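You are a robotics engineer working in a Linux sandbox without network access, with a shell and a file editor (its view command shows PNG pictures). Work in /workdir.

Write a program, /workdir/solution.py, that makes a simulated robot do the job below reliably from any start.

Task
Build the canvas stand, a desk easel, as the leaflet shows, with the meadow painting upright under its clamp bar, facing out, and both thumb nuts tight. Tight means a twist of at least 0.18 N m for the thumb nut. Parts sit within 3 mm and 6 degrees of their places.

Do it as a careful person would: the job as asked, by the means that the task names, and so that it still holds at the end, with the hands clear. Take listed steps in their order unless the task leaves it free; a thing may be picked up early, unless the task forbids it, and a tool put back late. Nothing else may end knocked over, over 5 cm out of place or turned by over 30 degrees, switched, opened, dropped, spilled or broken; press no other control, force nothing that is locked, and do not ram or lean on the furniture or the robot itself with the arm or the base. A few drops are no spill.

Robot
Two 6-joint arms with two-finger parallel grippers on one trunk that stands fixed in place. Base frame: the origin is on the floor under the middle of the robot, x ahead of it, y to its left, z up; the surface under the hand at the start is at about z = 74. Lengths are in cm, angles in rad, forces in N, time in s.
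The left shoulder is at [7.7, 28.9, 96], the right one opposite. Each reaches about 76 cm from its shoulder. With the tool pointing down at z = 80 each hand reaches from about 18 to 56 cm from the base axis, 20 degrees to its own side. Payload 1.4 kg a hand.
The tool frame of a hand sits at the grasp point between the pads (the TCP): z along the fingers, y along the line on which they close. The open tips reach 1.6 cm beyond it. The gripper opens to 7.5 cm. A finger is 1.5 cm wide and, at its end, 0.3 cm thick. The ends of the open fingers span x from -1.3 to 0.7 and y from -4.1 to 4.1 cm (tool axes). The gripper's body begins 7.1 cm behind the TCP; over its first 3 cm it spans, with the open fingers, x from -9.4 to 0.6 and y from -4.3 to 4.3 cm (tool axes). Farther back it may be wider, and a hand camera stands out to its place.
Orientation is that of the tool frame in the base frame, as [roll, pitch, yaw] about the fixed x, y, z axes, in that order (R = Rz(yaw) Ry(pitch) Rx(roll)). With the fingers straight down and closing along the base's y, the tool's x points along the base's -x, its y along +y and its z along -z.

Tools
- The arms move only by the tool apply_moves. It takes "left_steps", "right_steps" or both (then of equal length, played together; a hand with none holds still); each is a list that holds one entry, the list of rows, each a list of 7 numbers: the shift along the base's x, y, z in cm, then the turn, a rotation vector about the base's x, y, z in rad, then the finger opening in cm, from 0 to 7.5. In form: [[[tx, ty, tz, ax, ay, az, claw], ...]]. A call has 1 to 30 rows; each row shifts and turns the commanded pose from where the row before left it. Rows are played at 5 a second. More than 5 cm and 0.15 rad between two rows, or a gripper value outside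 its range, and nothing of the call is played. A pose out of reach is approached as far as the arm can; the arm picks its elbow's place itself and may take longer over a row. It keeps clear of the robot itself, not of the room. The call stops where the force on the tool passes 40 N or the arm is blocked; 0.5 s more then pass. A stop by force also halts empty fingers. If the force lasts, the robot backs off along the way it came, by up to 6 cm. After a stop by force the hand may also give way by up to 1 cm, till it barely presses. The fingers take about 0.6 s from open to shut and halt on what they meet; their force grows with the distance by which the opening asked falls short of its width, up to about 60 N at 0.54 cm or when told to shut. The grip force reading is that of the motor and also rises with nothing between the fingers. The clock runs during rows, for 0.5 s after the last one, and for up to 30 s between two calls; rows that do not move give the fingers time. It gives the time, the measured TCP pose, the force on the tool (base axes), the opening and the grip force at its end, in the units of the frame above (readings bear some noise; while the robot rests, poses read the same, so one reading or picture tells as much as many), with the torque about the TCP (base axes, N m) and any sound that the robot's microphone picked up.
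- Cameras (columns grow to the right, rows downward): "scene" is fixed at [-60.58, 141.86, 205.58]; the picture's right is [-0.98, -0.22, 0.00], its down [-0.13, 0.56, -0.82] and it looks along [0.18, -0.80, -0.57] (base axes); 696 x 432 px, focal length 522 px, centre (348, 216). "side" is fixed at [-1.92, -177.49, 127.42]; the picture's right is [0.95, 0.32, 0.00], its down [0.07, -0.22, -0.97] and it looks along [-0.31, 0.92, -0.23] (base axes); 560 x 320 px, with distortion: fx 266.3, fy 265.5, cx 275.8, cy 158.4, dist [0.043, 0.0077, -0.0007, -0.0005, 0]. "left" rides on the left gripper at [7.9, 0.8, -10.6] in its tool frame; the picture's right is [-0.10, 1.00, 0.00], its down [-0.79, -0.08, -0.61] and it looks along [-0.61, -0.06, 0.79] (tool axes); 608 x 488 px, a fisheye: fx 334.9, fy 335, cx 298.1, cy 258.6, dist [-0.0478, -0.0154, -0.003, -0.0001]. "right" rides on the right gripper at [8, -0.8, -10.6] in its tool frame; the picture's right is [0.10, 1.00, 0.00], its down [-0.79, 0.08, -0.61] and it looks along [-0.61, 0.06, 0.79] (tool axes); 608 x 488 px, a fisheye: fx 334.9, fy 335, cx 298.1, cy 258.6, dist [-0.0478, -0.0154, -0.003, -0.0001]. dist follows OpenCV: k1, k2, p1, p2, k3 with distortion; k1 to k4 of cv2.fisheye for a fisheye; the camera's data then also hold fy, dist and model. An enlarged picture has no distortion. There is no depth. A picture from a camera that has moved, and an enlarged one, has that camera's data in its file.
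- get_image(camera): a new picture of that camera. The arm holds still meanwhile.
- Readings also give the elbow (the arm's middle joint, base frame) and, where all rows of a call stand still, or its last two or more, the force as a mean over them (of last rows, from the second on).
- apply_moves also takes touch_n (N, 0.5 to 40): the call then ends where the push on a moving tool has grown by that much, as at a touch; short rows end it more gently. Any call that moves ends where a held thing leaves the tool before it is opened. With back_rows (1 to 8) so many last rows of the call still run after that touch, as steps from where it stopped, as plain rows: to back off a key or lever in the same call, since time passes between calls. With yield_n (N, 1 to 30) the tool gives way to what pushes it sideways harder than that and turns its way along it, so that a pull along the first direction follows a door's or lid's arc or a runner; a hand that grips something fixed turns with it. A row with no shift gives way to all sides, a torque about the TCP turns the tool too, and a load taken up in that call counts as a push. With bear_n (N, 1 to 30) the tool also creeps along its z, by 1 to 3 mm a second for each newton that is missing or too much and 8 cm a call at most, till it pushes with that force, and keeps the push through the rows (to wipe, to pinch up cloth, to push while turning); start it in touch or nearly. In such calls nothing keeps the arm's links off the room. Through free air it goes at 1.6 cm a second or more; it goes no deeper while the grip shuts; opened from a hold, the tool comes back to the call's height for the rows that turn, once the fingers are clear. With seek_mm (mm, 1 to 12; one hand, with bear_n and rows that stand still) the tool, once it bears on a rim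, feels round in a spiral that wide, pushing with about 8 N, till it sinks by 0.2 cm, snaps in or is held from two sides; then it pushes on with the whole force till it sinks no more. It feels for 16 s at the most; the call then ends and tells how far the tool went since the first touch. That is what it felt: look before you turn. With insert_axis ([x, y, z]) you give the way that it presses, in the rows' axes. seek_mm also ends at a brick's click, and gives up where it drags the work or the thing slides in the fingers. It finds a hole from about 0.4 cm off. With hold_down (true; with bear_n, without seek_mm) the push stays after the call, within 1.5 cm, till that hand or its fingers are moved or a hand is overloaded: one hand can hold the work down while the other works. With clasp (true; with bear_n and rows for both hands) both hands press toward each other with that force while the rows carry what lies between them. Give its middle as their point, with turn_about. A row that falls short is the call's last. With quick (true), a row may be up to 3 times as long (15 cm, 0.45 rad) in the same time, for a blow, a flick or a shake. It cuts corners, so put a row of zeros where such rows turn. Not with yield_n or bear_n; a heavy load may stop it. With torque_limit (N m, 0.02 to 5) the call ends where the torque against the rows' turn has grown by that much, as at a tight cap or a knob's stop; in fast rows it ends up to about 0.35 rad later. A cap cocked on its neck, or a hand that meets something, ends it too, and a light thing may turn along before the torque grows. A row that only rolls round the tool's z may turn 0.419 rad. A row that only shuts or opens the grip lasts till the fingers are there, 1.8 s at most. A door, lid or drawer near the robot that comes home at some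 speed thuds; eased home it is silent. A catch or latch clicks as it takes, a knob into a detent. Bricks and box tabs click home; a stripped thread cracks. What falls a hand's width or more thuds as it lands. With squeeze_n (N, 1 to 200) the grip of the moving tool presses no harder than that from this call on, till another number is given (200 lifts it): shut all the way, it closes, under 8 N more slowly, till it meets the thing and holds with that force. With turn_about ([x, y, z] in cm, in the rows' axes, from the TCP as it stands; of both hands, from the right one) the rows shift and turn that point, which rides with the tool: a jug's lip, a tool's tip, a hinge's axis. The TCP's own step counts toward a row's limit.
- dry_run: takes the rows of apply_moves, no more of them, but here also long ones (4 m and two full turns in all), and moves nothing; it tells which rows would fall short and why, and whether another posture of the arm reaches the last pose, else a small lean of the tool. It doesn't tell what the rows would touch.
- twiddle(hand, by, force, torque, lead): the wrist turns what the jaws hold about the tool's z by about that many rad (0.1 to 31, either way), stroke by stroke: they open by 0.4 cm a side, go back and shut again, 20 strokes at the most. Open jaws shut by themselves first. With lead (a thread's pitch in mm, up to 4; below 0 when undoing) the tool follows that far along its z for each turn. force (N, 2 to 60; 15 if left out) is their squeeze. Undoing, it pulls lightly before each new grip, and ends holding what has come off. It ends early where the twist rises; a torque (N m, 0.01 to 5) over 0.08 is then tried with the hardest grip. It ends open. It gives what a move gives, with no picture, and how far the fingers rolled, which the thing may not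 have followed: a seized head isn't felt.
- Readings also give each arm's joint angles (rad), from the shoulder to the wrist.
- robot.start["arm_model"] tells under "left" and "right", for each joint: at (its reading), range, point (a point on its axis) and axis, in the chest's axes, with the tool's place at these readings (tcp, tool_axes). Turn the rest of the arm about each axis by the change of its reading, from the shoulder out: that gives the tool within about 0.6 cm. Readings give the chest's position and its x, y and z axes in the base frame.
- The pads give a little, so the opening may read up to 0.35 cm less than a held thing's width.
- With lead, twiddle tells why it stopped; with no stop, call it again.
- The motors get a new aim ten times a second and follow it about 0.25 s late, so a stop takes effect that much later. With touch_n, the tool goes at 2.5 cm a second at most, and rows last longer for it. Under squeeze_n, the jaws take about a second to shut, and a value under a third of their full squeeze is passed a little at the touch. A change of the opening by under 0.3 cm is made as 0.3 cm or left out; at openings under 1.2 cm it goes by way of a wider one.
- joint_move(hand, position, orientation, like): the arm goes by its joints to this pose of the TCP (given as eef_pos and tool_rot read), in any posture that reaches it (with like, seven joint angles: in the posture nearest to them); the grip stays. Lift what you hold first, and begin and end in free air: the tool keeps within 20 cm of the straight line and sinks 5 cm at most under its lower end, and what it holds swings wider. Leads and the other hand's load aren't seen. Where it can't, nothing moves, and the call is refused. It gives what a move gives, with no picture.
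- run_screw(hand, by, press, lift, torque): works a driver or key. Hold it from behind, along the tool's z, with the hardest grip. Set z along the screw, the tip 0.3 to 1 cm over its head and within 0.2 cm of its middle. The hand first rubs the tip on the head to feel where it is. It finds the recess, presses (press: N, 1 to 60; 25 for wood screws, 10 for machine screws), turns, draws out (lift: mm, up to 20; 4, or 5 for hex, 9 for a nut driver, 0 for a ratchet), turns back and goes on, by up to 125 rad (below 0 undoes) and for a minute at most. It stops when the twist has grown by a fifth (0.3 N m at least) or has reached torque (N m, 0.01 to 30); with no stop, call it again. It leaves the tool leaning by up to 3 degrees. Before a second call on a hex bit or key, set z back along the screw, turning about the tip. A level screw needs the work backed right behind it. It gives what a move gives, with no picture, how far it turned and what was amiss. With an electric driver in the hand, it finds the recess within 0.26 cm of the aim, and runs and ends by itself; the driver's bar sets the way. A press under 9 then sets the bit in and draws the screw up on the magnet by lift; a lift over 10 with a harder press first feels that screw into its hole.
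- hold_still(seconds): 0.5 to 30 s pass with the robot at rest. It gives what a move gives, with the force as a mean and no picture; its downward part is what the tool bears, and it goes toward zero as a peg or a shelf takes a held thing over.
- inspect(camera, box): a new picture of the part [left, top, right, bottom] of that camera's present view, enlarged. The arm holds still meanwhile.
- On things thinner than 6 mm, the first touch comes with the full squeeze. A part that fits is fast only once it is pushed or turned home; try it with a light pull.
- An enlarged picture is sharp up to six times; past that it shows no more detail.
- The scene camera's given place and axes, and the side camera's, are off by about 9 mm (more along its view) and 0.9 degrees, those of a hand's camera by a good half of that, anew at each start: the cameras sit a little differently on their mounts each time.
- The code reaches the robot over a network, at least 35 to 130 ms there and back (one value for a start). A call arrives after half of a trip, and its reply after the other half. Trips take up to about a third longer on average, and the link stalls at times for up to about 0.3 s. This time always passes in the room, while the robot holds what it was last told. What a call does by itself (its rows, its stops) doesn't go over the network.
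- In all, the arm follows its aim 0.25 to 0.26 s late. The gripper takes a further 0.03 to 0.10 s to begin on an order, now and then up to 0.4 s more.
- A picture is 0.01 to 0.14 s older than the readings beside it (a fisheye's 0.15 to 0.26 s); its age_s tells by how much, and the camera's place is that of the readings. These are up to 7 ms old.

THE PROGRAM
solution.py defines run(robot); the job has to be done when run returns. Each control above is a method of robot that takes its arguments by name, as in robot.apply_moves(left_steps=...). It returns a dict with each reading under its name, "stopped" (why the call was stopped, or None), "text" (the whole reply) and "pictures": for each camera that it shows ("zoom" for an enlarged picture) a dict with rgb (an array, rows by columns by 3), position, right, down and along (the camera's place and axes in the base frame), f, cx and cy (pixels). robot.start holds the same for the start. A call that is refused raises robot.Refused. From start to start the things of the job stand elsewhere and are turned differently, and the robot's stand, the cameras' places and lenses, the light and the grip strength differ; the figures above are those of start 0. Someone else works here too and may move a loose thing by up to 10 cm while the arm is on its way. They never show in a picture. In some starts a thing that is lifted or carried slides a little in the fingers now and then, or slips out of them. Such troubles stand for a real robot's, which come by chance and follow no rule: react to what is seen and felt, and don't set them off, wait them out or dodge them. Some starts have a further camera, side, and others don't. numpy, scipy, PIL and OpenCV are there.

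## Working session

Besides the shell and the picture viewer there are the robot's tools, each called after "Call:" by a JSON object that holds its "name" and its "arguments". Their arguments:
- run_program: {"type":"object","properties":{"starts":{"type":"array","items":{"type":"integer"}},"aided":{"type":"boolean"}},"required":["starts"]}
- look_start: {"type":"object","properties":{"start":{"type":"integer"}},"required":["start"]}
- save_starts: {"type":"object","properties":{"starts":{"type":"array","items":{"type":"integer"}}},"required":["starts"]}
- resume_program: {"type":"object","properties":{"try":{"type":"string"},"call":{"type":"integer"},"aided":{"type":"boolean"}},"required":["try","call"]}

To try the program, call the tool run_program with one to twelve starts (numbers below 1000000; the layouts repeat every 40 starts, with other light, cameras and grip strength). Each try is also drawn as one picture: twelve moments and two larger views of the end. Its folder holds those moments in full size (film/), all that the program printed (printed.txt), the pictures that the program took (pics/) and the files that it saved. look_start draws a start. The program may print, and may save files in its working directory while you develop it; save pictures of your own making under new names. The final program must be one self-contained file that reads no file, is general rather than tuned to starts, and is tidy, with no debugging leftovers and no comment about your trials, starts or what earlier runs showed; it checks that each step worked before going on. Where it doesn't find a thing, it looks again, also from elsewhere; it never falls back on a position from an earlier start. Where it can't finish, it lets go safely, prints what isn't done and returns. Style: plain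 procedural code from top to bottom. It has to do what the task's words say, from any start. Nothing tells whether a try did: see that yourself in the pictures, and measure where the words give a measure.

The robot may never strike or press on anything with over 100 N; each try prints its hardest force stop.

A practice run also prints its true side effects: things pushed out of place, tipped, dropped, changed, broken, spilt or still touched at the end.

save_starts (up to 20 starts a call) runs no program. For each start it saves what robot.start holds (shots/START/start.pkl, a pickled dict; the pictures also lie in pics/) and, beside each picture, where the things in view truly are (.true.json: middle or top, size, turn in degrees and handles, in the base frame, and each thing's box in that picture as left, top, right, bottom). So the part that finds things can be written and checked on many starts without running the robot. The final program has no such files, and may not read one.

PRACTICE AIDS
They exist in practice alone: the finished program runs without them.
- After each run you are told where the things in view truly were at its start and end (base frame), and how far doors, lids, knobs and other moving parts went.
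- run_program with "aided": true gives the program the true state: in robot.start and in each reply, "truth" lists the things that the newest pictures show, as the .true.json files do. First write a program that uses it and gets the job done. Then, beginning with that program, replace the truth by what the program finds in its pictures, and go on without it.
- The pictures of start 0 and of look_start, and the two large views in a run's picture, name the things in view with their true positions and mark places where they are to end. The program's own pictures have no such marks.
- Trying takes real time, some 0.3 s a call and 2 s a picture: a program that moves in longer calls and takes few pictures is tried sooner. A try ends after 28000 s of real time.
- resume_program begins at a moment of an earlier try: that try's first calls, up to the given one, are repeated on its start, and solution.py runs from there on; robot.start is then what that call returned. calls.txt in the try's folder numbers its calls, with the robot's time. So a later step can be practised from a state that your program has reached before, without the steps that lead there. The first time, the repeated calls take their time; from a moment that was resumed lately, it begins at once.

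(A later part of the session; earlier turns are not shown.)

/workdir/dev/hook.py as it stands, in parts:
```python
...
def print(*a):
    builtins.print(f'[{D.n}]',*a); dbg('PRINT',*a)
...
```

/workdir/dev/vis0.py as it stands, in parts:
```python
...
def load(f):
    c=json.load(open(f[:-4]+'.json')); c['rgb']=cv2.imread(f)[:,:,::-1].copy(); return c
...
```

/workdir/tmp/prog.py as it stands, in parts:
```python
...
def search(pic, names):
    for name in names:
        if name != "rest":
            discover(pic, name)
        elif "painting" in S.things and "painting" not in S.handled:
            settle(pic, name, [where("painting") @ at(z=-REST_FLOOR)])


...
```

```bash
cd /workdir && sed -n 243,345p solution.py; sed -n 2100,2400p solution.py
```

```text
            marks += square_hole(at(x, 0, z), *hole, colour, face)
        else:
            marks += circle(np.array([x, 0, z]), hole[0] / 2, face, -1, colour, count=10)
    return shape([box(at(0, offset, size[2] / 2), size, colour), *extra], marks, **traits)


LEAN = np.radians(10)
RISE = at(0, 2.7, 6.2) @ turn(0, -LEAN)  # midway between the socket mouths, z along the uprights
RING = at(7.5, -5.68, 2.0)
REST_FLOOR = 0.8  # the painting stands this high in its rest
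HALF_TURN = turn(2, PI)
ROLLS = turn(0, np.array([0, PI, PI / 2, -PI / 2]))
SPINS = turn(2, np.arange(24) * PI / 12)
LEAFLET_SHEET = at(0, -9.5, 0.2) @ turn(0, -PI / 6)


def finger_outline():
    """The edges of the open fingers that the hand's own camera sees against the table."""
    outer = ((0.54, 0.37, 1.35), (0.56, 0.62, -0.1), (0.58, 0.78, -1.15), (0.6, 1.33, -2.55), (0.63, 2.26, -4.85))
    inner = ((-1.17, 0.07, 1.1), (-1.5, 0.02, 0.45), (-2.85, 0.08, -1.2), (-4.2, 0.18, -2.6))
    rows = []
    for side in (-1, 1):
        for corners, out in ((outer, side * Y), (inner, -side * Y)):
            corners = (np.array(corners) + 3.75 * Y) * (1, side, 1)
            for a, b in zip(corners, corners[1:]):
                rows += line(a, b, out, X, colour="dark", gap=0.3)
        rows += line((0.52, 3.8 * side, 1.5), (0.52, 4.05 * side, 1.5), Z, X, colour="dark")
    return rows


def all_shapes():
    sockets = [box(RISE @ at(x, 0, -2.3), (3.6, 2.7, 4.6), "wood", 0.08) for x in (-6, 6)]
    mouths = square_hole(RISE @ at(-6), 2.08, 1.28, "wood") + square_hole(RISE @ at(6), 2.08, 1.28, "wood")
    ring = moved(circle(0.7 * Z, 2.25, Z, 1, "brass") + circle(ZERO, 2.25, -Z, 1, "brass")
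                 + circle(0.7 * Z, 2.02, Z, -1, "brass", 10), RING)
    # A long outward vector marks a soft border: it is judged by its colours and not fitted as an edge.
    scenery = (line((-8, -0.8, 7.3), (8, -0.8, 7.3), 5 * Z, -Y, colour="meadow", gap=1.5)
               + line((-8, -0.8, 13), (3, -0.8, 13), 4 * Z, -Y, colour="sky", gap=1.5)
               + line((-9, -0.8, 1), (-9, -0.8, 6), -1.5 * X, -Y, colour="meadow", gap=0.6)
               + line((9, -0.8, 1), (9, -0.8, 6), 1.5 * X, -Y, colour="meadow", gap=0.6))
    return {
        "base": shape([box(at(z=1), (22, 17, 2), "wood", 0.15), *sockets], mouths + ring, flip=HALF_TURN),
        "upright": shape([box(at(z=6), (2, 1.2, 12), "wood", 0.08), box(at(z=16.35), (1.4, 1.2, 8.7), "wood", 0.08),
                          drum(20.7, 23.1, 0.3, None)], lies=[turn(0, -PI / 2), turn(1, PI / 2)],
                         twins=(EYE, HALF_TURN), flip=at(z=20.7) @ turn(0, PI)),
        "ledge": bar((20, 5.2, 1.4), -1.3, (2.08, 1.28), "walnut", lies=ROLLS, flip=at(y=-2.6) @ HALF_TURN,
                     extra=[box(at(0, -3.58, 1.75), (20, 0.64, 0.7), "walnut", 0.1)]),
        "back rail": bar((15.6, 2.7, 1.8), 0, (1.48, 1.28), "wood", lies=ROLLS[[0, 2]],
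                         twins=(EYE, HALF_TURN)),
        "clamp bar": bar((15.6, 5.1, 1.4), -1.2, (1.48, 1.28), "green", lies=ROLLS, flip=at(y=-2.4) @ HALF_TURN,
                         extra=[box(at(0, y, -0.3), (15.6, 0.45, 0.6), "green") for y in (1.12, -3.52)]),
        "head rail": bar((15.6, 2.4, 1.2), 0, (0.8,), "walnut", lies=ROLLS[[0, 2]], twins=(EYE, HALF_TURN)),
        "nut": shape([drum(0.4, 1.4, 1.3, "brass"), drum(0, 0.4, 0.8, "brass")],
                     circle(1.4 * Z, 0.33, Z, -1, None, count=8) + circle(ZERO, 0.33, -Z, -1, None, count=8),
                     lies=ROLLS[:3], twins=SPINS, flip=at(z=1.8) @ turn(0, PI)),
        "cup": shape([drum(0, 4.2, 1.85, "pale")], circle(4.2 * Z, 1.52, Z, -1, "pale"),
                     lies=ROLLS[:3], twins=SPINS, flip=at(z=4.2) @ turn(0, PI)),
        "painting": shape([box(at(z=6.5), (18, 1.6, 13), None, 0.05)], scenery, lies=ROLLS[[0, 3, 2]]),
        "rest": shape([box(at(z=0.4), (12, 6, 0.8), "wood", 0.12)]
                      + [box(at(0, y, 1.8), (11, 1.0, 2), "wood", 0.12) for y in (-1.4, 1.4)]),
        "fingers": shape([box(at(-4.4, 0, -8.1), (10, 10, 2), None)], finger_outline()),
        "leaflet": shape([box(LEAFLET_SHEET @ at(0, 0.2, 15.05), (42, 0.4, 30.1), "paper")]),
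    }


SHAPES = all_shapes()
KINDS = {"leaflet": "leaflet", "base": "base", "painting": "painting", "rest": "rest", "ledge": "ledge",
         "clamp bar": "clamp bar", "upright 1": "upright", "upright 2": "upright", "back rail": "back rail",
         "head rail": "head rail", "cup": "cup", "nut 1": "nut", "nut 2": "nut"}
UPRIGHTS = ("upright 1", "upright 2")
BARS = ("ledge", "back rail", "clamp bar", "head rail")
NUTS = ("nut 1", "nut 2")

SOCKET_DEPTH = 3.6
SHOULDER, NECK, STUD = np.array([12, 20.7, 23.1]) - SOCKET_DEPTH  # the steps of an upright, over its socket
PAINTING_TOP = 14.4
THREAD = 0.7  # a nut slides down its stud to this height before the thread takes it
PIVOT = at(z=-SOCKET_DEPTH / 2)
LEANING = RISE @ PIVOT @ turn(0, -0.033) @ inv(PIVOT)  # the uprights sink back as far as their sockets allow
# Where each part ends up on the base, and the heights over that place at which it meets a closer fit.
SEATS = {
    "upright 1": (RISE @ at(-6, 0, -SOCKET_DEPTH), [SOCKET_DEPTH]),
    "upright 2": (RISE @ at(6, 0, -SOCKET_DEPTH), [SOCKET_DEPTH]),
    "ledge": (RISE, [STUD, NECK, SHOULDER]),
    "back rail": (LEANING @ at(z=SHOULDER), [STUD - SHOULDER, NECK - SHOULDER]),
    "painting": (RISE @ at(0, -2.15, 1.4), [0.7]),
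    "clamp bar": (LEANING @ at(z=PAINTING_TOP), [STUD - PAINTING_TOP, NECK - PAINTING_TOP]),
    "head rail": (LEANING @ at(z=NECK), [STUD - NECK]),
    "nut 1": (LEANING @ at(-6, 0, NECK + 1.2), [STUD - NECK - 1.2]),
    "nut 2": (LEANING @ at(6, 0, NECK + 1.2), [STUD - NECK - 1.2]),
    "cup": (RING @ at(z=0.15), [0.55]),
}


# ------------------------------------------------------------------------------------ the arms

JOINT_AXES = (2, 1, 1, 1, 2, 0)
LINKS = (EYE, at(2, 0, 0), at(0, 0, 26.4) @ turn(1, -PI / 2), at(24.5, 0, 6), at(7.4, 0, 0), EYE)
FLANGE = at(16.63, 0, -4.4) @ turn(1, PI / 2)
UPPER_ARM, FOREARM, ELBOW_BEND = 26.4, np.hypot(24.5, 6), np.arctan2(6, 24.5)
JOINT_LOW = np.array([-2.0, -1.536, 0.035, -1.536, -1.536, -2.059])
JOINT_HIGH = np.array([2.0, 2.059, 3.054, 1.536, 1.536, 2.059])

# ------------------------------------------------------------------------------------ putting it together

ROCKING = shifted(spread((0.006, 0.009, 0.02), (0.04, 0.02, 0.02)), inv(PIVOT))
SEARCH = [(0, 0), (0, 0), (0, 0.12), (0, -0.12), (0.12, 0), (-0.12, 0)]
UNGUIDED = ("painting", "cup")
LOWEST = {"painting": -0.05, "cup": -0.25, "nut": THREAD - 0.3}  # aims for the parts that are not pressed home


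def at_rest(name, lift=0.0):
    """The parent, pose and covariance of a part that has been left on the stand."""
    seat = SEATS[name][0] @ at(z=lift)
    if name in UPRIGHTS:
        return "base", where("base") @ LEANING @ inv(RISE) @ seat, ROCKING
    if name == "painting":  # its foot is at the ledge's lip and it leans on the back rail
        return "base", where("base") @ seat @ at(0, -0.27, 0.06) @ turn(0, -0.07), spread((0.02, 0.01, 0.01), 0.15)
    return "base", where("base") @ seat, spread(0.01, (0.15, 0.12, 0.05))


def on_stand(name):
    return name in S.things and S.things[name].parent == "base"


def is_home(name):
    """Whether a part that has been left on the stand is where it belongs."""
    off, grace = misfit(name), 0.02 * S.setbacks
    if name == "painting":  # its top has to be clear of where the clamp bar's lip comes down
        top = placed(inv(seat_now(name)) @ where(name), np.array([[-7.8, 0, 13], [7.8, 0, 13]]))
        return abs(off[0, 0]) < 0.17 + grace and off[:, 2].max() < 0.4 and top[:, 1].min() > 0.3 - 3 * grace
    tilt = length(np.cross(where(name)[:3, 2], seat_now(name)[:3, 2]))
    return off[:, 2].max() < (1.3 if name in NUTS else 0.25 + grace) and (name != "cup" or tilt < 0.07)


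def confirm(name):
    """Look from several sides whether a part on the stand is home; one that is not made out there counts as lost."""
    loosen(name, slack(name) / 2)
    sightings = 0
    for _ in range(7):
        pic = view(middle_of(name), 20)
        if not on_stand(name):
            return False
        sightings += bool(pic and (pic.shares.get(name, 0) > GOOD + 0.1 or regain(pic, name, {name: 1})))
        if sightings == 3:
            break
    if not sightings:
        forget(name)
    return sightings > 0 and is_home(name)


def watch_stand(hand):
    """Look at the stand after it may have been shifted."""
    loosen("base", table_spread(where("base"), 0.04, 0.4))
    look(hand)


def seat_now(name, lift=0.0):
    """Where a part has to be at some height over its seat, going by the stand as it really is."""
    base, seat = where("base"), SEATS[name][0] @ at(z=lift)
    height = (inv(RISE) @ seat)[2, 3] + SOCKET_DEPTH
    if name in BARS:
        left, right = (where(upright) @ at(z=height) for upright in UPRIGHTS)
        T = aimed((left + right)[:3, 3] / 2, (base @ seat)[:3, 2], (right - left)[:3, 3])
        return T @ at(z=(inv(T) @ base @ seat)[2, 3])
    if KINDS[name] == "nut":
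        return where(name.replace("nut", "upright")) @ at(z=height)
    return base @ seat


def joints_of(name):
    """The points of a part, in its own axes, that have to meet the stand."""
    return np.array([[-6.0, 0, 0], [6, 0, 0]]) if name in BARS + ("painting",) else np.zeros((1, 3))


def height_of(name):
    return (inv(seat_now(name)) @ where(name))[2, 3]


def misfit(name):
    """How far each joint of a part is off its way to the seat (x, y) and above the seat (z)."""
    height = height_of(name)
    return placed(inv(seat_now(name, height)) @ where(name), joints_of(name)) - joints_of(name) + height * Z


def post_watcher(name, gate, across):
    """Put the free hand's camera where it sees the joints, either across the working hand's line of sight or along it."""
    hand = holder(name)
    watcher, poses = OTHER[hand], np.array([seat_now(name, lift) for lift in (gate + 0.4, gate + 3, gate / 2, 0)])
    points = placed(poses[0], (joints_of(name)[:, None] + [[0, 0, -0.8], [0, 0, -0.1], [0, 0, 0.5]]).reshape(-1, 3))
    busy = reach(hand, tool_for(name, poses))[0]
    set_claw(watcher, 7.5)
    postures, eyes, scores = viewpoints(watcher, points, (17, 34), (-0.1, 0.8), np.vstack([busy, true_joints(hand)]))
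    sights, axis = eyes - points.mean(0), poses[0][:3, 2]
    own = unit(np.cross(axis, (tool_for(name, poses[0]) @ S.arm[hand].mount)[:3, 3] - points.mean(0)))
    bearing = np.abs(unit(sights) @ (own if across else np.cross(axis, own)))
    go_to_best(watcher, postures, scores * (0.2 + bearing) / np.sqrt(length(sights)) * S.random.uniform(0.85, 1, len(scores)))


def watch(name, closely, touched=False):
    """Look at a held part and the stand with both cameras.  Tells whether the watcher made the part out."""
    hand = holder(name)
    loosen(name, slack(name) / (16 if touched else 200))
    if touched:
        S.P[SLOT["base"], SLOT["base"]] += table_spread(where("base"), 0.01, 0.1)
        for part in children("base"):
            put(part, *at_rest(part))
    share = look(OTHER[hand]).shares.get(name, 0)
    look(hand)
    for point in placed(where(name), joints_of(name)) if closely else ():
        look(OTHER[hand], point, 4.5)
    return share > GOOD


def tool_over_seat(name, lift, aside=(0, 0)):
    """The tool pose that holds a part at a height over its seat."""
    T = seat_now(name, lift) @ at(*aside)
    if form_of(name).round:
        T = aimed(T[:3, 3], T[:3, 2], where(name)[:3, 0])
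    return tool_for(name, T)


def line_up(name, gate, aside, within):
    """Creep down to just over a gate, correcting on the way; the joints stick and slip, so it takes some goes."""
    hand = holder(name)
    for lift in gate + np.array([0.7, 0.55, 0.45, 0.35, 0.3, 0.25, 0.25]):
        off = misfit(name) - (*aside, 0)
        if length(off[:, :2]).max() < within and off[:, 2].max() < gate + 0.65:
            return
        lift = min(lift, max(off[:, 2].mean() - 0.1, gate + 0.15))
        straight(hand, between(where(hand), tool_over_seat(name, lift, aside), 0.8), 0.3)


def sink(name, lowest, aside):
    """Lower a held part toward a height over its seat until something holds it up; then ease the push.
    Sideways errors are trimmed only while nothing guides the part, so that no force builds up."""
    hand, level, gates, resistance = holder(name), height_of(name), SEATS[name][1], 0
    aim, axis, free = where(hand), seat_now(name)[:3, 2], np.array(S.reply[hand + "_ft_force"])
    while level > lowest:
        if height_of(name) > gates[0] - 0.1 or name == "painting":
            aim = between(aim, tool_for(name, where(name) @ at(z=level - height_of(name))), 0.6)
        ahead = max([gate for gate in gates if gate < level + 0.7] + [0])
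        stride = np.clip(level - ahead - 0.35, 0.4, np.interp(resistance, (0.35, 0.7), (1 if name in UPRIGHTS else 3, 0.4)))
        level, start = max(level - stride, lowest), aim
        aim = tool_over_seat(name, level, (0, -0.4) if name == "painting" and level < 0.35 else aside)
        if straight(hand, aim, 0.15 * stride + 0.05, start, touch_n=14):
            return
        lag, push = height_of(name) - level, dot(S.reply[hand + "_ft_force"] - free, axis)
        resistance = lag + 0.08 * push
        if resistance > 0.95:
            break
    straight(hand, between(aim, where(hand), 0.8), start=aim)


def retake(name, use):
    """Close the fingers on a part that is on the stand, with a grip that suits its use."""
    grips, wanted = GRIPS[KINDS[name]], wanted_grips(name, use)
    _, hand, k = min((cost, hand, k) for hand in HANDS for k, cost in enumerate(wanted[hand] + grips.cost))
    close_on(hand, name, use(hand, grips)[:, k].argmin(), k)


def present(name, use):
    """Fetch a part and hold it above its seat, or take hold of it again if it is on the stand but not home."""
    astray = on_stand(name)
    if astray:
        retake(name, use)
    if astray and (name == "cup" or name in S.upturned):  # only the table puts these right
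        S.upturned.discard(name)
        S.tumbled.add(name)
        draw_off(name)
        set_aside(name)
    if not (astray and holder(name)):
        fetch(name, use)
        hand = holder(name)
        retwin(name, inv(form_of(name).twins[use(hand, present_grip(name)).argmin()]))
        travel(hand, reach(hand, tool_for(name, where("base") @ SEATS[name][0] @ seat_path(name)[-1]))[0])
    for part in children("base"):
        put(part, *at_rest(part))
    look(holder(name))


def approach(name, gate, aside, again):
    """Hold a part over a gate, see from two bearings where it is, and line it up."""
    hand, tight = holder(name), name in ("head rail", *NUTS)
    post_watcher(name, gate, across=False)
    look(OTHER[hand])
    if glide(hand, tool_over_seat(name, gate + 1.1, aside), 0.3, tries=1) > 1.5:
        raise Trouble(f"the {name} cannot be held over its place")
    watch(name, tight or again, again)
    for _ in range(3):
        post_watcher(name, gate, across=True)
        if watch(name, tight or again):
            break
    line_up(name, gate, aside, 0.08 if tight else 0.14)


def gate_ahead(name):
    """The height of the closer fit that a held part has to be lined up with next; 0 if there is none."""
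    off, gates = misfit(name), SEATS[name][1]
    if off[:, 2].max() > gates[0] or length(off[:, :2]).max() > 0.8 or name in UNGUIDED:
        return gates[0]
    return max([gate for gate in gates if abs(gate - off[:, 2].max()) < 0.5] + [0])


def insert(name):
    """Lower a held part toward its seat, trying again a little aside where it catches.
    Tells whether it got there or wedged on the last stretch, where letting go will free it."""
    hand, gate, tried = holder(name), gate_ahead(name), []
    while len(tried) < (3 if name == "cup" else 14) and tried.count(gate) < len(SEARCH):
        aside = SEARCH[tried.count(gate)] if gate else (0, 0)
        if gate:
            approach(name, gate, aside, bool(tried))
        else:
            if not tried:
                post_watcher(name, height_of(name), across=True)
            glide(hand, tool_over_seat(name, height_of(name) + 0.2), 0.2, tries=1)
        tried.append(gate)
        sink(name, LOWEST.get(KINDS[name], -0.5), aside)
        if name == "cup" and height_of(name) < 0.15:  # the arm tells this better than a look at its mirroring wall
            return True
        watch(name, name in ("head rail", "cup"), True)
        off, grace = misfit(name), 0.03 * tried.count(gate)
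        if off[:, 2].max() < (0.95 if name in NUTS else 0.24 + grace) and abs(off[0, 0]) < (0.1 + grace if name == "painting" else 0.6):
            return True
        if off[:, 2].max() < min(SEATS[name][1][-1] - 1.2, 2.5) and length(off[:, :2]).max() < 1.5:
            return False
        gate = gate_ahead(name)
    raise Trouble(f"the {name} does not go onto its place")


def draw_off(name):
    """Take a held part back up the way it came; tells whether it came free."""
    hand, entry = holder(name), SEATS[name][1][0]
    with suppress(Trouble):
        glide(hand, at(*max(entry + 2 - misfit(name)[:, 2].min(), 0) * seat_now(name)[:3, 2]) @ where(hand), 0.3, tries=1)
        watch(name, False, True)
    return holder(name) and misfit(name)[:, 2].min() > entry - 0.2


def lean_back(name):
    """Push the painting's top back with loose fingers, so that it lies flat on the back rail, its foot at the lip."""
    hand = holder(name)
    set_claw(hand, S.arm[hand].hold + 0.5)
    for beyond in (0.65, 0):
        straight(hand, tool_for(name, at_rest(name)[1] @ at(y=beyond)), 0.15)


def mount(name):
    """Put a part on its seat and see that it stays there."""
    def use(hand, grips):
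        return seat_cost(hand, name, where("base"), layout(name), grips)

    present(name, use)
    try:
        seated = insert(name)
    except Trouble:
        if holder(name):
            S.shunned[holder(name)].append(reach(holder(name), tool_over_seat(name, 0))[0])
        if holder(name) and draw_off(name):
            change_grip(name, use)
            raise
        seated = False
    if holder(name):
        left = 0 if seated else height_of(name) / 2  # it may or may not slide the rest of its way
        if name == "painting":
            lean_back(name)
        parent, T, covariance = at_rest(name, THREAD if name in NUTS else left)
        seated &= let_go(name, parent, T, covariance + spread(0, (0, 0, left))).shares.get(name, 0) > GOOD
    else:
        back_out()
        put(name, *at_rest(name, THREAD * (name in NUTS)))
    if (name in UNGUIDED or not seated) and not confirm(name):
        raise Trouble(f"the {name} is not on its place")




# ------------------------------------------------------------------------------------ the thumb nuts

NUT_GRIP = at(z=1.1 + PAD[2]) @ turn(0, PI)
NUT_WIDTH = 2.6
LEAD = 0.1 / (2 * PI)  # how far a nut sinks for each rad
TIGHT = 0.3  # N m as read at the wrist; the task's 0.18 with room for the joints' friction


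def round_nut(hand, name, angles):
    """Tool poses with the fingers round a nut, at angles about its stud."""
    place = where(name)[:3, 3]
    return aimed(place, seat_now(name)[:3, 2], S.arm[hand].root[:3, 3] - place) @ turn(2, angles) @ NUT_GRIP


def stroke_range(hand, name):
    """First and last angle of the longest stroke that a hand can give a nut."""
    angles = np.arange(2.2, -2.25, -0.1)
    poses = round_nut(hand, name, angles)
    stations = np.stack([poses @ at(z=height_of(name)), poses, poses @ at(z=-2.5)])
    free = np.isfinite(path_cost(hand, stations, NUT_WIDTH + PLAY, layout(name, "head rail", *UPRIGHTS), 0.5))
    runs = np.split(angles, np.nonzero(~free)[0])
    longest = max(runs, key=len)[1:]
    return longest[[0, -1]] if len(longest) > 6 else np.zeros(2)


def swing(hand, name, angle, pace, **options):
    """Turn the hand about a nut's stud to an angle; turning clockwise, it takes the nut down the thread."""
```

```bash
cd /workdir && ls tmp | head -100; ls tmp | grep -i leaf; ls pics | head; cat dev/fin.py
```

```text
a.png
args.txt
b.png
b005.pkl
b006.pkl
c1.py
cal.py
cams005.pkl
d1.py
d2.py
dry2.pkl
e.py
e1.py
e2.py
e3.py
e4.py
e5.py
e6.py
e7.py
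e8.py
ed.py
end41.py
eo.py
exp_touch.py
f1.py
f2.py
f3.py
f4.py
f5.py
f6.py
fl1.py
g1.py
g2.py
g3.py
g4.py
g5.py
g6.py
j1.py
k.py
lie1.py
m0.png
m1.png
mon.txt
n1.py
n2.py
o1.txt
o2.txt
p1.py
p10.py
p2.py
p3.py
p4.py
p5.py
p6.py
p7.py
p8.py
p9.py
probe_guard.py
prog.py
prog_old.py
r1.pkl
r1.py
r2.pkl
r2.py
r3.py
r4.py
r5.py
r6.py
rows_left.pkl
rows_right.pkl
s0.txt
s1.txt
src_v23
src_v24
src_v26
src_v27
startcams0.pkl
startcams1.pkl
t1.py
texts.py
tq.py
tq2.py
v1.py
v2.py
w1.py
x.py
x1.py
x2.py
x3.py
x4.py
x5.py
z1.py
import sys,pickle,re,glob; sys.path.insert(0,'/workdir/dev')
from tools import *
# true offsets from the seats at the end of aided runs
for r in sorted(glob.glob('/workdir/runs/'+sys.argv[1]+'*')):
    if not os.path.exists(r+'/log.pkl'): continue
    log=pickle.load(open(r+'/log.pkl','rb')); last={}
    for n,name,kw,rep in log:
        for t in (rep.get('truth') or []):
            if t['name'] in TN and 'centre' in t:
                k=TN[t['name']]; last.setdefault(k,[]); 
        cur={}
        for t in (rep.get('truth') or []):
            if t['name'] in TN and 'centre' in t: cur.setdefault(TN[t['name']],[]).append(t)
        for k,v in cur.items():
            if len(v)==(2 if k in('nut','upright') else 1): last[k]=v
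    b=last['base'][0]; B=at(*b['centre'][:2],74)@turn(2,np.radians(b['yaw'])); out=[]
    for nm in SEATS:
        if not last.get(KINDS[nm]): continue
        seat=B@SEATS[nm][0]; c=placed(seat,form_of(nm).middle[None])[0]
        d=min((rotated(inv(seat),np.array(t['centre'])-c) for t in last[KINDS[nm]]),key=length)
        out.append(f'{nm[:5]}({d[0]:.2f},{d[1]:.2f},{d[2]:.2f})')
    print(os.path.basename(r),' '.join(out))
```

```bash
cd /workdir && ls runs | head -30; ls -la pics | head; ls runs/001*/ runs/001*/pics runs/002*/ runs/002*/pics 2>/dev/null | head -90; cat tmp/texts.py; cat tmp/end41.py | head -60
```

```text
003_start0
004_start0
005_start0
006_start11
007_start11
008_start0
008_start6
009_start0
010_start0
011_start0
012_start0
013_start0
014_start0
015_start0
016_start0
017_start0
018_start0
019_start0
020_start0
021_start0
022_start14
022_start15
023_start14
023_start15
024_start1
024_start14
024_start16
024_start17
024_start6
024_start8
total 8
drwxr-xr-x  2 agent agent 4096 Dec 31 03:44 .
drwxr-xr-x 13 agent agent 4096 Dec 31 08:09 ..
import pickle,glob,re,collections
c=collections.Counter(); ex={}
for f in sorted(glob.glob('runs/02[1-6]*/log.pkl')):
    for n,name,kw,rep in pickle.load(open(f,'rb')):
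        if name!='apply_moves': continue
        for l in rep['text'].split('\n'):
            if re.match(r'^(left|right)_|^clock|^chest',l): continue
            k=re.sub(r'[-\d.]+','#',l)[:330]
            k=re.sub(r'(#, )+','#, ',k)
            c[k]+=1; ex.setdefault(k,(f.split('/')[1],n))
for k,v in c.most_common(45): print(v,ex[k],k)
import sys; sys.path.insert(0,'/workdir/dev')
from tools import *
# base(x,y,yaw); up,up,ledge,back,clamp,head,painting,cup,nuts as printed
E={160:[(40.5,-13.7,113),(38.8,-20.9,88.0),(34.1,-10.0,88.0),(39.0,-14.4,81.5),(36.1,-15.6,89.3),(36.2,-15.6,94.9),(34.4,-16.4,97.6),(38.4,-14.5,88.4),(42.7,-4.6,78.3),(36.6,-21.9,98.9),(31.9,-11.0,98.9)],
163:[(38.5,-20.5,104),(35.6,-27.3,88.0),(32.7,-15.8,88.0),(36.8,-20.9,81.5),(33.8,-21.6,89.3),(33.9,-21.6,94.9),(32.0,-22.0,97.6),(36.2,-21.0,88.4),(42.2,-11.9,78.3),(30.5,-16.3,98.9),(33.3,-27.9,98.9)],
166:[(42.7,19.7,82),(37.5,14.4,88.0),(39.2,26.3,88.0),(41.1,20.0,81.5),(38.0,20.4,89.3),(38.1,20.4,94.9),(36.2,20.7,97.6),(40.5,20.1,88.4),(49.4,26.4,78.3),(36.8,26.6,98.9)],
169:[(49.5,-20.7,112),(43.1,-16.9,88.0),(47.6,-27.9,88.0),(47.9,-21.4,81.5),(45.1,-22.6,89.3),(45.2,-22.5,94.9),(43.3,-23.3,97.6),(47.4,-21.6,88.4),(51.9,-11.6,78.3),(40.9,-17.8,98.9),(45.5,-28.8,98.9)],
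172:[(35.6,-9.1,116),(34.2,-16.4,88.0),(29.0,-5.7,88.0),(34.1,-9.9,81.5),(31.3,-11.2,89.3),(31.4,-11.2,94.9),(29.7,-12.0,97.6),(33.5,-10.1,88.4),(37.5,0.1,78.3),(32.1,-17.4,98.9),(26.9,-6.8,98.9)],
175:[(47.5,-29.8,95),(43.5,-36.1,88.0),(42.6,-24.2,88.0),(45.8,-30.0,81.5),(42.7,-30.2,89.3),(42.8,-30.2,94.9),(40.9,-30.3,97.6),(45.2,-29.8,88.4),(52.6,-21.9,78.3),(41.2,-36.3,98.9),(40.2,-24.4,98.9)],
178:[(46.1,28.4,68),(39.7,24.5,88.0),(44.2,35.6,88.0),(44.5,29.0,81.5),(41.7,30.2,89.3),(41.7,30.1,94.9),(40.0,31.0,97.6),(44.0,29.3,88.4),(54.2,33.2,78.3),(37.5,25.4,98.9),(42.0,36.5,98.9)],
181:[(40.2,12.9,83),(35.0,7.5,88.0),(36.5,19.3,88.0),(38.5,13.1,81.5),(35.4,13.5,89.3),(35.5,13.4,94.9),(33.6,13.7,97.6),(37.9,13.3,88.4),(46.8,19.6,78.3),(34.2,19.7,98.9),(32.7,7.8,98.9)],
184:[(44.2,-11.9,115),(42.7,-19.2,88.0),(37.7,-8.4,88.0),(42.7,-12.7,81.5),(39.9,-13.9,89.3),(40.0,-13.9,94.9),(38.2,-14.7,97.6),(42.2,-12.9,88.4),(46.2,-2.8,78.3),(40.6,-20.2,98.9),(35.6,-9.4,98.9)],
187:[(44.5,-27.5,85),(39.5,-33.0,88.0),(40.6,-21.1,88.0),(42.8,-27.3,81.5),(39.7,-27.0,89.3),(39.8,-27.0,94.9),(37.9,-26.8,97.6),(42.2,-27.3,88.4),(50.9,-20.6,78.3),(38.3,-20.9,98.9),(37.2,-32.8,98.9)]}
N=['up','up','ledge','back','clamp','head','paint','cup','nut','nut']
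for s,e in E.items():
    B=at(*e[0][:2],74)@turn(2,np.radians(e[0][2])); P=placed(inv(B),np.array(e[1:]))
    print(s,' '.join(f'{n}({p[0]:.1f},{p[1]:.1f})' for n,p in zip(N,P)))
for nm in SEATS: print(nm,placed(SEATS[nm][0],form_of(nm).middle[None])[0].round(2))
```

```bash
cd /workdir && head -c 1500 runs/041_start187/calls.txt; echo; grep -ihoE "click[a-z]*|snap[a-z]*|thud[a-z]*|crack[a-z]*" runs/*/calls.txt runs/*/printed.txt | sort | uniq -c
```

```text
1 1.6 s apply_moves
2 3.2 s apply_moves
3 5.8 s apply_moves
4 9.9 s apply_moves
5 10.0 s get_image
6 18.3 s apply_moves
7 18.4 s get_image
8 24.6 s apply_moves
9 24.7 s get_image
10 31.0 s apply_moves
11 31.1 s get_image
12 35.4 s apply_moves
13 35.5 s get_image
14 39.9 s apply_moves
15 39.9 s get_image
16 46.0 s apply_moves
17 46.1 s get_image
18 51.2 s apply_moves
19 54.9 s apply_moves
20 55.0 s get_image
21 59.2 s apply_moves
22 59.3 s get_image
23 63.6 s apply_moves
24 63.7 s get_image
25 68.7 s apply_moves
26 68.8 s get_image
27 72.9 s apply_moves
28 73.0 s get_image
29 76.9 s apply_moves
30 77.0 s get_image
31 81.8 s apply_moves
32 81.9 s get_image
33 96.5 s apply_moves
34 100.9 s apply_moves
35 101.0 s get_image
36 102.7 s apply_moves
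37 102.7 s get_image
38 104.0 s apply_moves
39 105.5 s apply_moves
40 106.8 s apply_moves
41 106.9 s get_image
42 111.2 s apply_moves
43 111.3 s get_image
44 114.4 s apply_moves
45 115.5 s apply_moves
46 115.5 s get_image
47 117.2 s apply_moves
48 118.0 s apply_moves
49 120.4 s apply_moves
50 120.5 s get_image
51 123.2 s apply_moves
52 129.2 s apply_moves
53 129.2 s get_image
54 131.9 s apply_moves
55 132.0 s get_image
56 133.8 s apply_moves
57 134.8 s apply_moves
58 135.8 s apply_moves
59 137.3 s apply_moves
60 139.8 s apply_moves
61 139.8 s get_image
62 149.3 s apply_moves
63 150.9 s apply_moves
64 152.1 s apply_moves
65 152.2 s get_image
66 156.0 s apply_moves
67 157.0 s apply_moves
68 157.1 s get_image
69 158.8 s apply_moves
70 159.8 
```

```bash
cd /workdir && python3 tmp/end41.py; ls runs/003_start0 runs/003_start0/pics 2>/dev/null | head -60; ls runs/004_start0/pics 2>/dev/null| head -40; find . -name "*zoom*.png" | head -10; ls runs/*/log.pkl | wc -l; df -h . | tail -1
```

```text
160 up(-6.0,4.4) up(5.9,4.4) ledge(-0.1,1.7) back(-0.0,4.8) clamp(-0.1,4.7) head(-0.1,6.7) paint(0.1,2.2) cup(7.5,-5.6) nut(-6.0,6.8) nut(5.8,6.9)
163 up(-5.9,4.5) up(6.0,4.5) ledge(0.0,1.7) back(0.1,4.8) clamp(0.0,4.7) head(0.1,6.7) paint(0.1,2.4) cup(7.4,-5.7) nut(6.0,6.7) nut(-5.9,6.8)
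166 up(-6.0,4.4) up(6.0,4.4) ledge(0.1,1.6) back(0.0,4.8) clamp(0.1,4.7) head(0.1,6.6) paint(0.1,2.2) cup(7.6,-5.7) nut(6.0,6.8)
169 up(5.9,4.5) up(-6.0,4.5) ledge(-0.0,1.7) back(-0.1,4.8) clamp(-0.1,4.7) head(-0.1,6.7) paint(-0.0,2.3) cup(7.5,-5.6) nut(5.9,6.9) nut(-6.0,6.7)
172 up(-5.9,4.5) up(5.9,4.4) ledge(-0.1,1.7) back(-0.0,4.8) clamp(-0.0,4.7) head(-0.0,6.6) paint(0.0,2.3) cup(7.4,-5.7) nut(-5.9,6.8) nut(5.9,6.8)
175 up(-5.9,4.5) up(6.0,4.4) ledge(-0.1,1.7) back(0.0,4.8) clamp(0.0,4.7) head(0.1,6.6) paint(0.2,2.3) cup(7.4,-5.8) nut(-5.9,6.8) nut(6.0,6.8)
178 up(-6.0,4.5) up(6.0,4.5) ledge(-0.0,1.7) back(0.0,4.8) clamp(-0.1,4.7) head(0.1,6.6) paint(0.0,2.3) cup(7.5,-5.7) nut(-6.0,6.8) nut(6.0,6.8)
181 up(-6.0,4.5) up(5.9,4.5) ledge(-0.0,1.7) back(0.0,4.8) clamp(-0.1,4.7) head(-0.0,6.6) paint(0.1,2.3) cup(7.5,-5.7) nut(6.0,6.8) nut(-6.0,6.8)
184 up(-6.0,4.4) up(5.9,4.4) ledge(-0.1,1.7) back(0.0,4.7) clamp(-0.0,4.7) head(-0.0,6.6) paint(-0.1,2.2) cup(7.4,-5.7) nut(-6.0,6.8) nut(5.9,6.7)
187 up(-5.9,4.5) up(6.0,4.4) ledge(0.1,1.7) back(0.1,4.8) clamp(0.1,4.7) head(0.1,6.6) paint(-0.0,2.3) cup(7.4,-5.8) nut(6.0,6.8) nut(-5.9,6.8)
upright 1 [-6.    4.06 13.92]
upright 2 [ 6.    4.06 13.92]
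ledge [0.   1.6  7.45]
back rail [ 0.    4.67 15.29]
painting [ 0.    1.95 14.35]
clamp bar [ 0.    4.63 20.92]
head rail [ 0.    6.41 23.51]
nut 1 [-6.    6.67 24.78]
nut 2 [ 6.    6.67 24.78]
cup [ 7.5  -5.68  4.25]
runs/003_start0:
calls.txt
film.png
printed.txt
solution.py
./runs/041_start172/pics/512_zoom.png
./runs/041_start172/pics/611_zoom.png
./runs/041_start172/pics/483_zoom.png
./runs/041_start172/pics/462_zoom.png
./runs/041_start172/pics/461_zoom.png
./runs/041_start172/pics/507_zoom.png
./runs/041_start172/pics/468_zoom.png
./runs/041_start172/pics/482_zoom.png
./runs/041_start172/pics/469_zoom.png
./runs/041_start172/pics/617_zoom.png
101
/dev/vda        252G  6.5G   75G   8% /
```

```bash
cd /workdir && timeout 500 python3 - <<'E'
import pickle,glob,re,collections
c=collections.Counter()
for f in sorted(glob.glob('runs/03[6-8]*/log.pkl'))[:12]:
    for n,name,kw,rep in pickle.load(open(f,'rb')):
        t=rep.get('text','') if isinstance(rep,dict) else ''
        for l in t.split('\n'):
            if re.search(r'sound|click|snap|thud|heard|crack',l,re.I):
                c[re.sub(r'[-\d.]+','#',l)[:200]]+=1
print(c.most_common(20))
E
```

```text
[('heard: thud, thud', 1)]
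```

```bash
cd /workdir && find . -iname "*leaf*" | head; ls start0/pics; ls -la tmp/*.png; cat runs/003_start0/printed.txt | head -20; sed -n 1,60p runs/003_start0/solution.py; ls runs/038_start*/ | head -30; cat runs/004_start0/solution.py | head -50
```

```text
000_left.json
000_left.png
000_right.json
000_right.png
000_scene.json
000_scene.png
000_side.json
000_side.png
-rw-r--r-- 1 agent agent 2661266 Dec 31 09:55 tmp/a.png
-rw-r--r-- 1 agent agent 1580654 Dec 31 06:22 tmp/b.png
-rw-r--r-- 1 agent agent 4026865 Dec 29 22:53 tmp/m0.png
-rw-r--r-- 1 agent agent 4188742 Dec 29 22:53 tmp/m1.png
clock: 0.0
left_eef_pos: [32.16, 9.33, 96.56]
left_tool_rot: [3.138, 0.005, 3.137]
left_ft_force: [-1.4, 0.8, 0.3]
left_wrist_torque: [-0.02, 0.01, 0.0]
left_grip_width: 7.5
left_grasp_force: 0.1
left_joint angles: [0.599, 0.374, 0.0, 1.435, 1.33, 1.576, 0.592]
left_elbow: [15.6, 23.39, 120.6]
right_eef_pos: [29.97, -14.73, 96.55]
right_tool_rot: [3.133, 0.0, -3.136]
right_ft_force: [-0.1, -1.3, 0.0]
right_wrist_torque: [0.03, 0.0, -0.01]
right_grip_width: 7.5
right_grasp_force: 0.0
right_joint angles: [0.49, 0.188, 0.0, 1.676, 1.272, 1.564, 0.487]
right_elbow: [12.1, -26.69, 121.9]
chest position: [0.01, -0.0, 96.01]
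chest axes: [[1.0, 0.0, 0.0], [0.0, 1.0, 0.0], [0.0, 0.0, 1.0]]
clock: 2.8
import numpy as np, cv2, time, pickle
from scipy.spatial.transform import Rotation as Ro

def run(robot):
    s=robot.start
    print(s['text'])
    # tilt left tool forward
    rows=[[0,1.5,0.8,0,-0.085,0,7.5]]*11
    r=robot.apply_moves(left_steps=[rows])
    print(r['text']); print(r.keys(), r['pictures'].keys())
    r=robot.get_image(camera='left')
    print(r['text']); print({k:v for k,v in r['pictures']['left'].items() if k!='rgb'})
    for b in [[150,0,450,240],[100,60,300,220],[250,60,450,220],[100,160,300,320],[250,160,450,320],[200,230,400,390]]:
        r=robot.inspect(camera='left',box=b)
        print(r['text']); print({k:(v if k!='rgb' else v.shape) for k,v in r['pictures']['zoom'].items()})
runs/038_start109/:
calls.txt
ck_0.pkl
ck_102.pkl
ck_111.pkl
ck_122.pkl
ck_166.pkl
ck_179.pkl
ck_223.pkl
ck_301.pkl
ck_32.pkl
ck_354.pkl
ck_366.pkl
ck_379.pkl
ck_43.pkl
ck_457.pkl
ck_500.pkl
ck_52.pkl
ck_543.pkl
ck_578.pkl
ck_63.pkl
ck_647.pkl
ck_686.pkl
ck_72.pkl
ck_815.pkl
ck_83.pkl
ck_859.pkl
ck_92.pkl
dbg.txt
film
import numpy as np, cv2, time, pickle
from scipy.spatial.transform import Rotation as Ro

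def rot(v): return Ro.from_rotvec(np.asarray(v,float)).as_matrix()
def pose_of(r,h):
    return np.array(r[h+'_eef_pos'],float), Ro.from_euler('xyz',r[h+'_tool_rot']).as_matrix()
DOWN=np.diag([-1.,1,-1])
class Rig:
    def __init__(s,robot):
        s.robot=robot; s.last=robot.start
        s.cmd={h:pose_of(robot.start,h) for h in ('left','right')}
        s.claw={h:7.5 for h in ('left','right')}
    def go(s,h,p,R,claw=None,step=3.0,astep=0.12,rest=0,**kw):
        p0,R0=s.cmd[h]
        if claw is not None: s.claw[h]=claw
        d=np.asarray(p,float)-p0; w=Ro.from_matrix(R@R0.T).as_rotvec()
        n=max(1,int(np.ceil(max(np.linalg.norm(d)/step,np.linalg.norm(w)/astep))))
        rows=[list(d/n)+list(w/n)+[s.claw[h]]]*n+[[0]*6+[s.claw[h]]]*rest
        for i in range(0,len(rows),30):
            r=s.robot.apply_moves(**{h+'_steps':[[[float(x) for x in q] for q in rows[i:i+30]]]},**kw)
            s.last=r
            if r['stopped']: print('STOP',r['stopped']); break
        s.cmd[h]=(np.asarray(p,float),R)
        return r
def project(c,P):
    P=np.atleast_2d(P)-c['position']
    x,y,z=P@c['right'],P@c['down'],P@c['along']
    if c.get('model')=='fisheye':
        r=np.hypot(x,y); th=np.arctan2(r,z); k=c['dist']
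        td=th*(1+k[0]*th**2+k[1]*th**4+k[2]*th**6+k[3]*th**8)
        return np.stack([c['f']*td*x/(r+1e-12)+c['cx'],c['fy']*td*y/(r+1e-12)+c['cy']],1)
    return np.stack([c['f']*x/z+c['cx'],c['f']*y/z+c['cy']],1)
def zoom_at(robot,h,c,P,half):
    u,v=project(c,P)[0]
    return robot.inspect(camera=h,box=[int(u-half),int(v-half),int(u+half),int(v+half)])
def run(robot):
    g=Rig(robot)
    r=g.go('left',[44,27,105],rot([0,-0.9,0])@DOWN)
    print(r['text'])
    c=robot.get_image(camera='left')['pictures']['left']
    for y in (20,85,150):
        for x in (140,210,280,350,420):
            robot.inspect(camera='left',box=[x-45,y-15,x+45,y+75])
```

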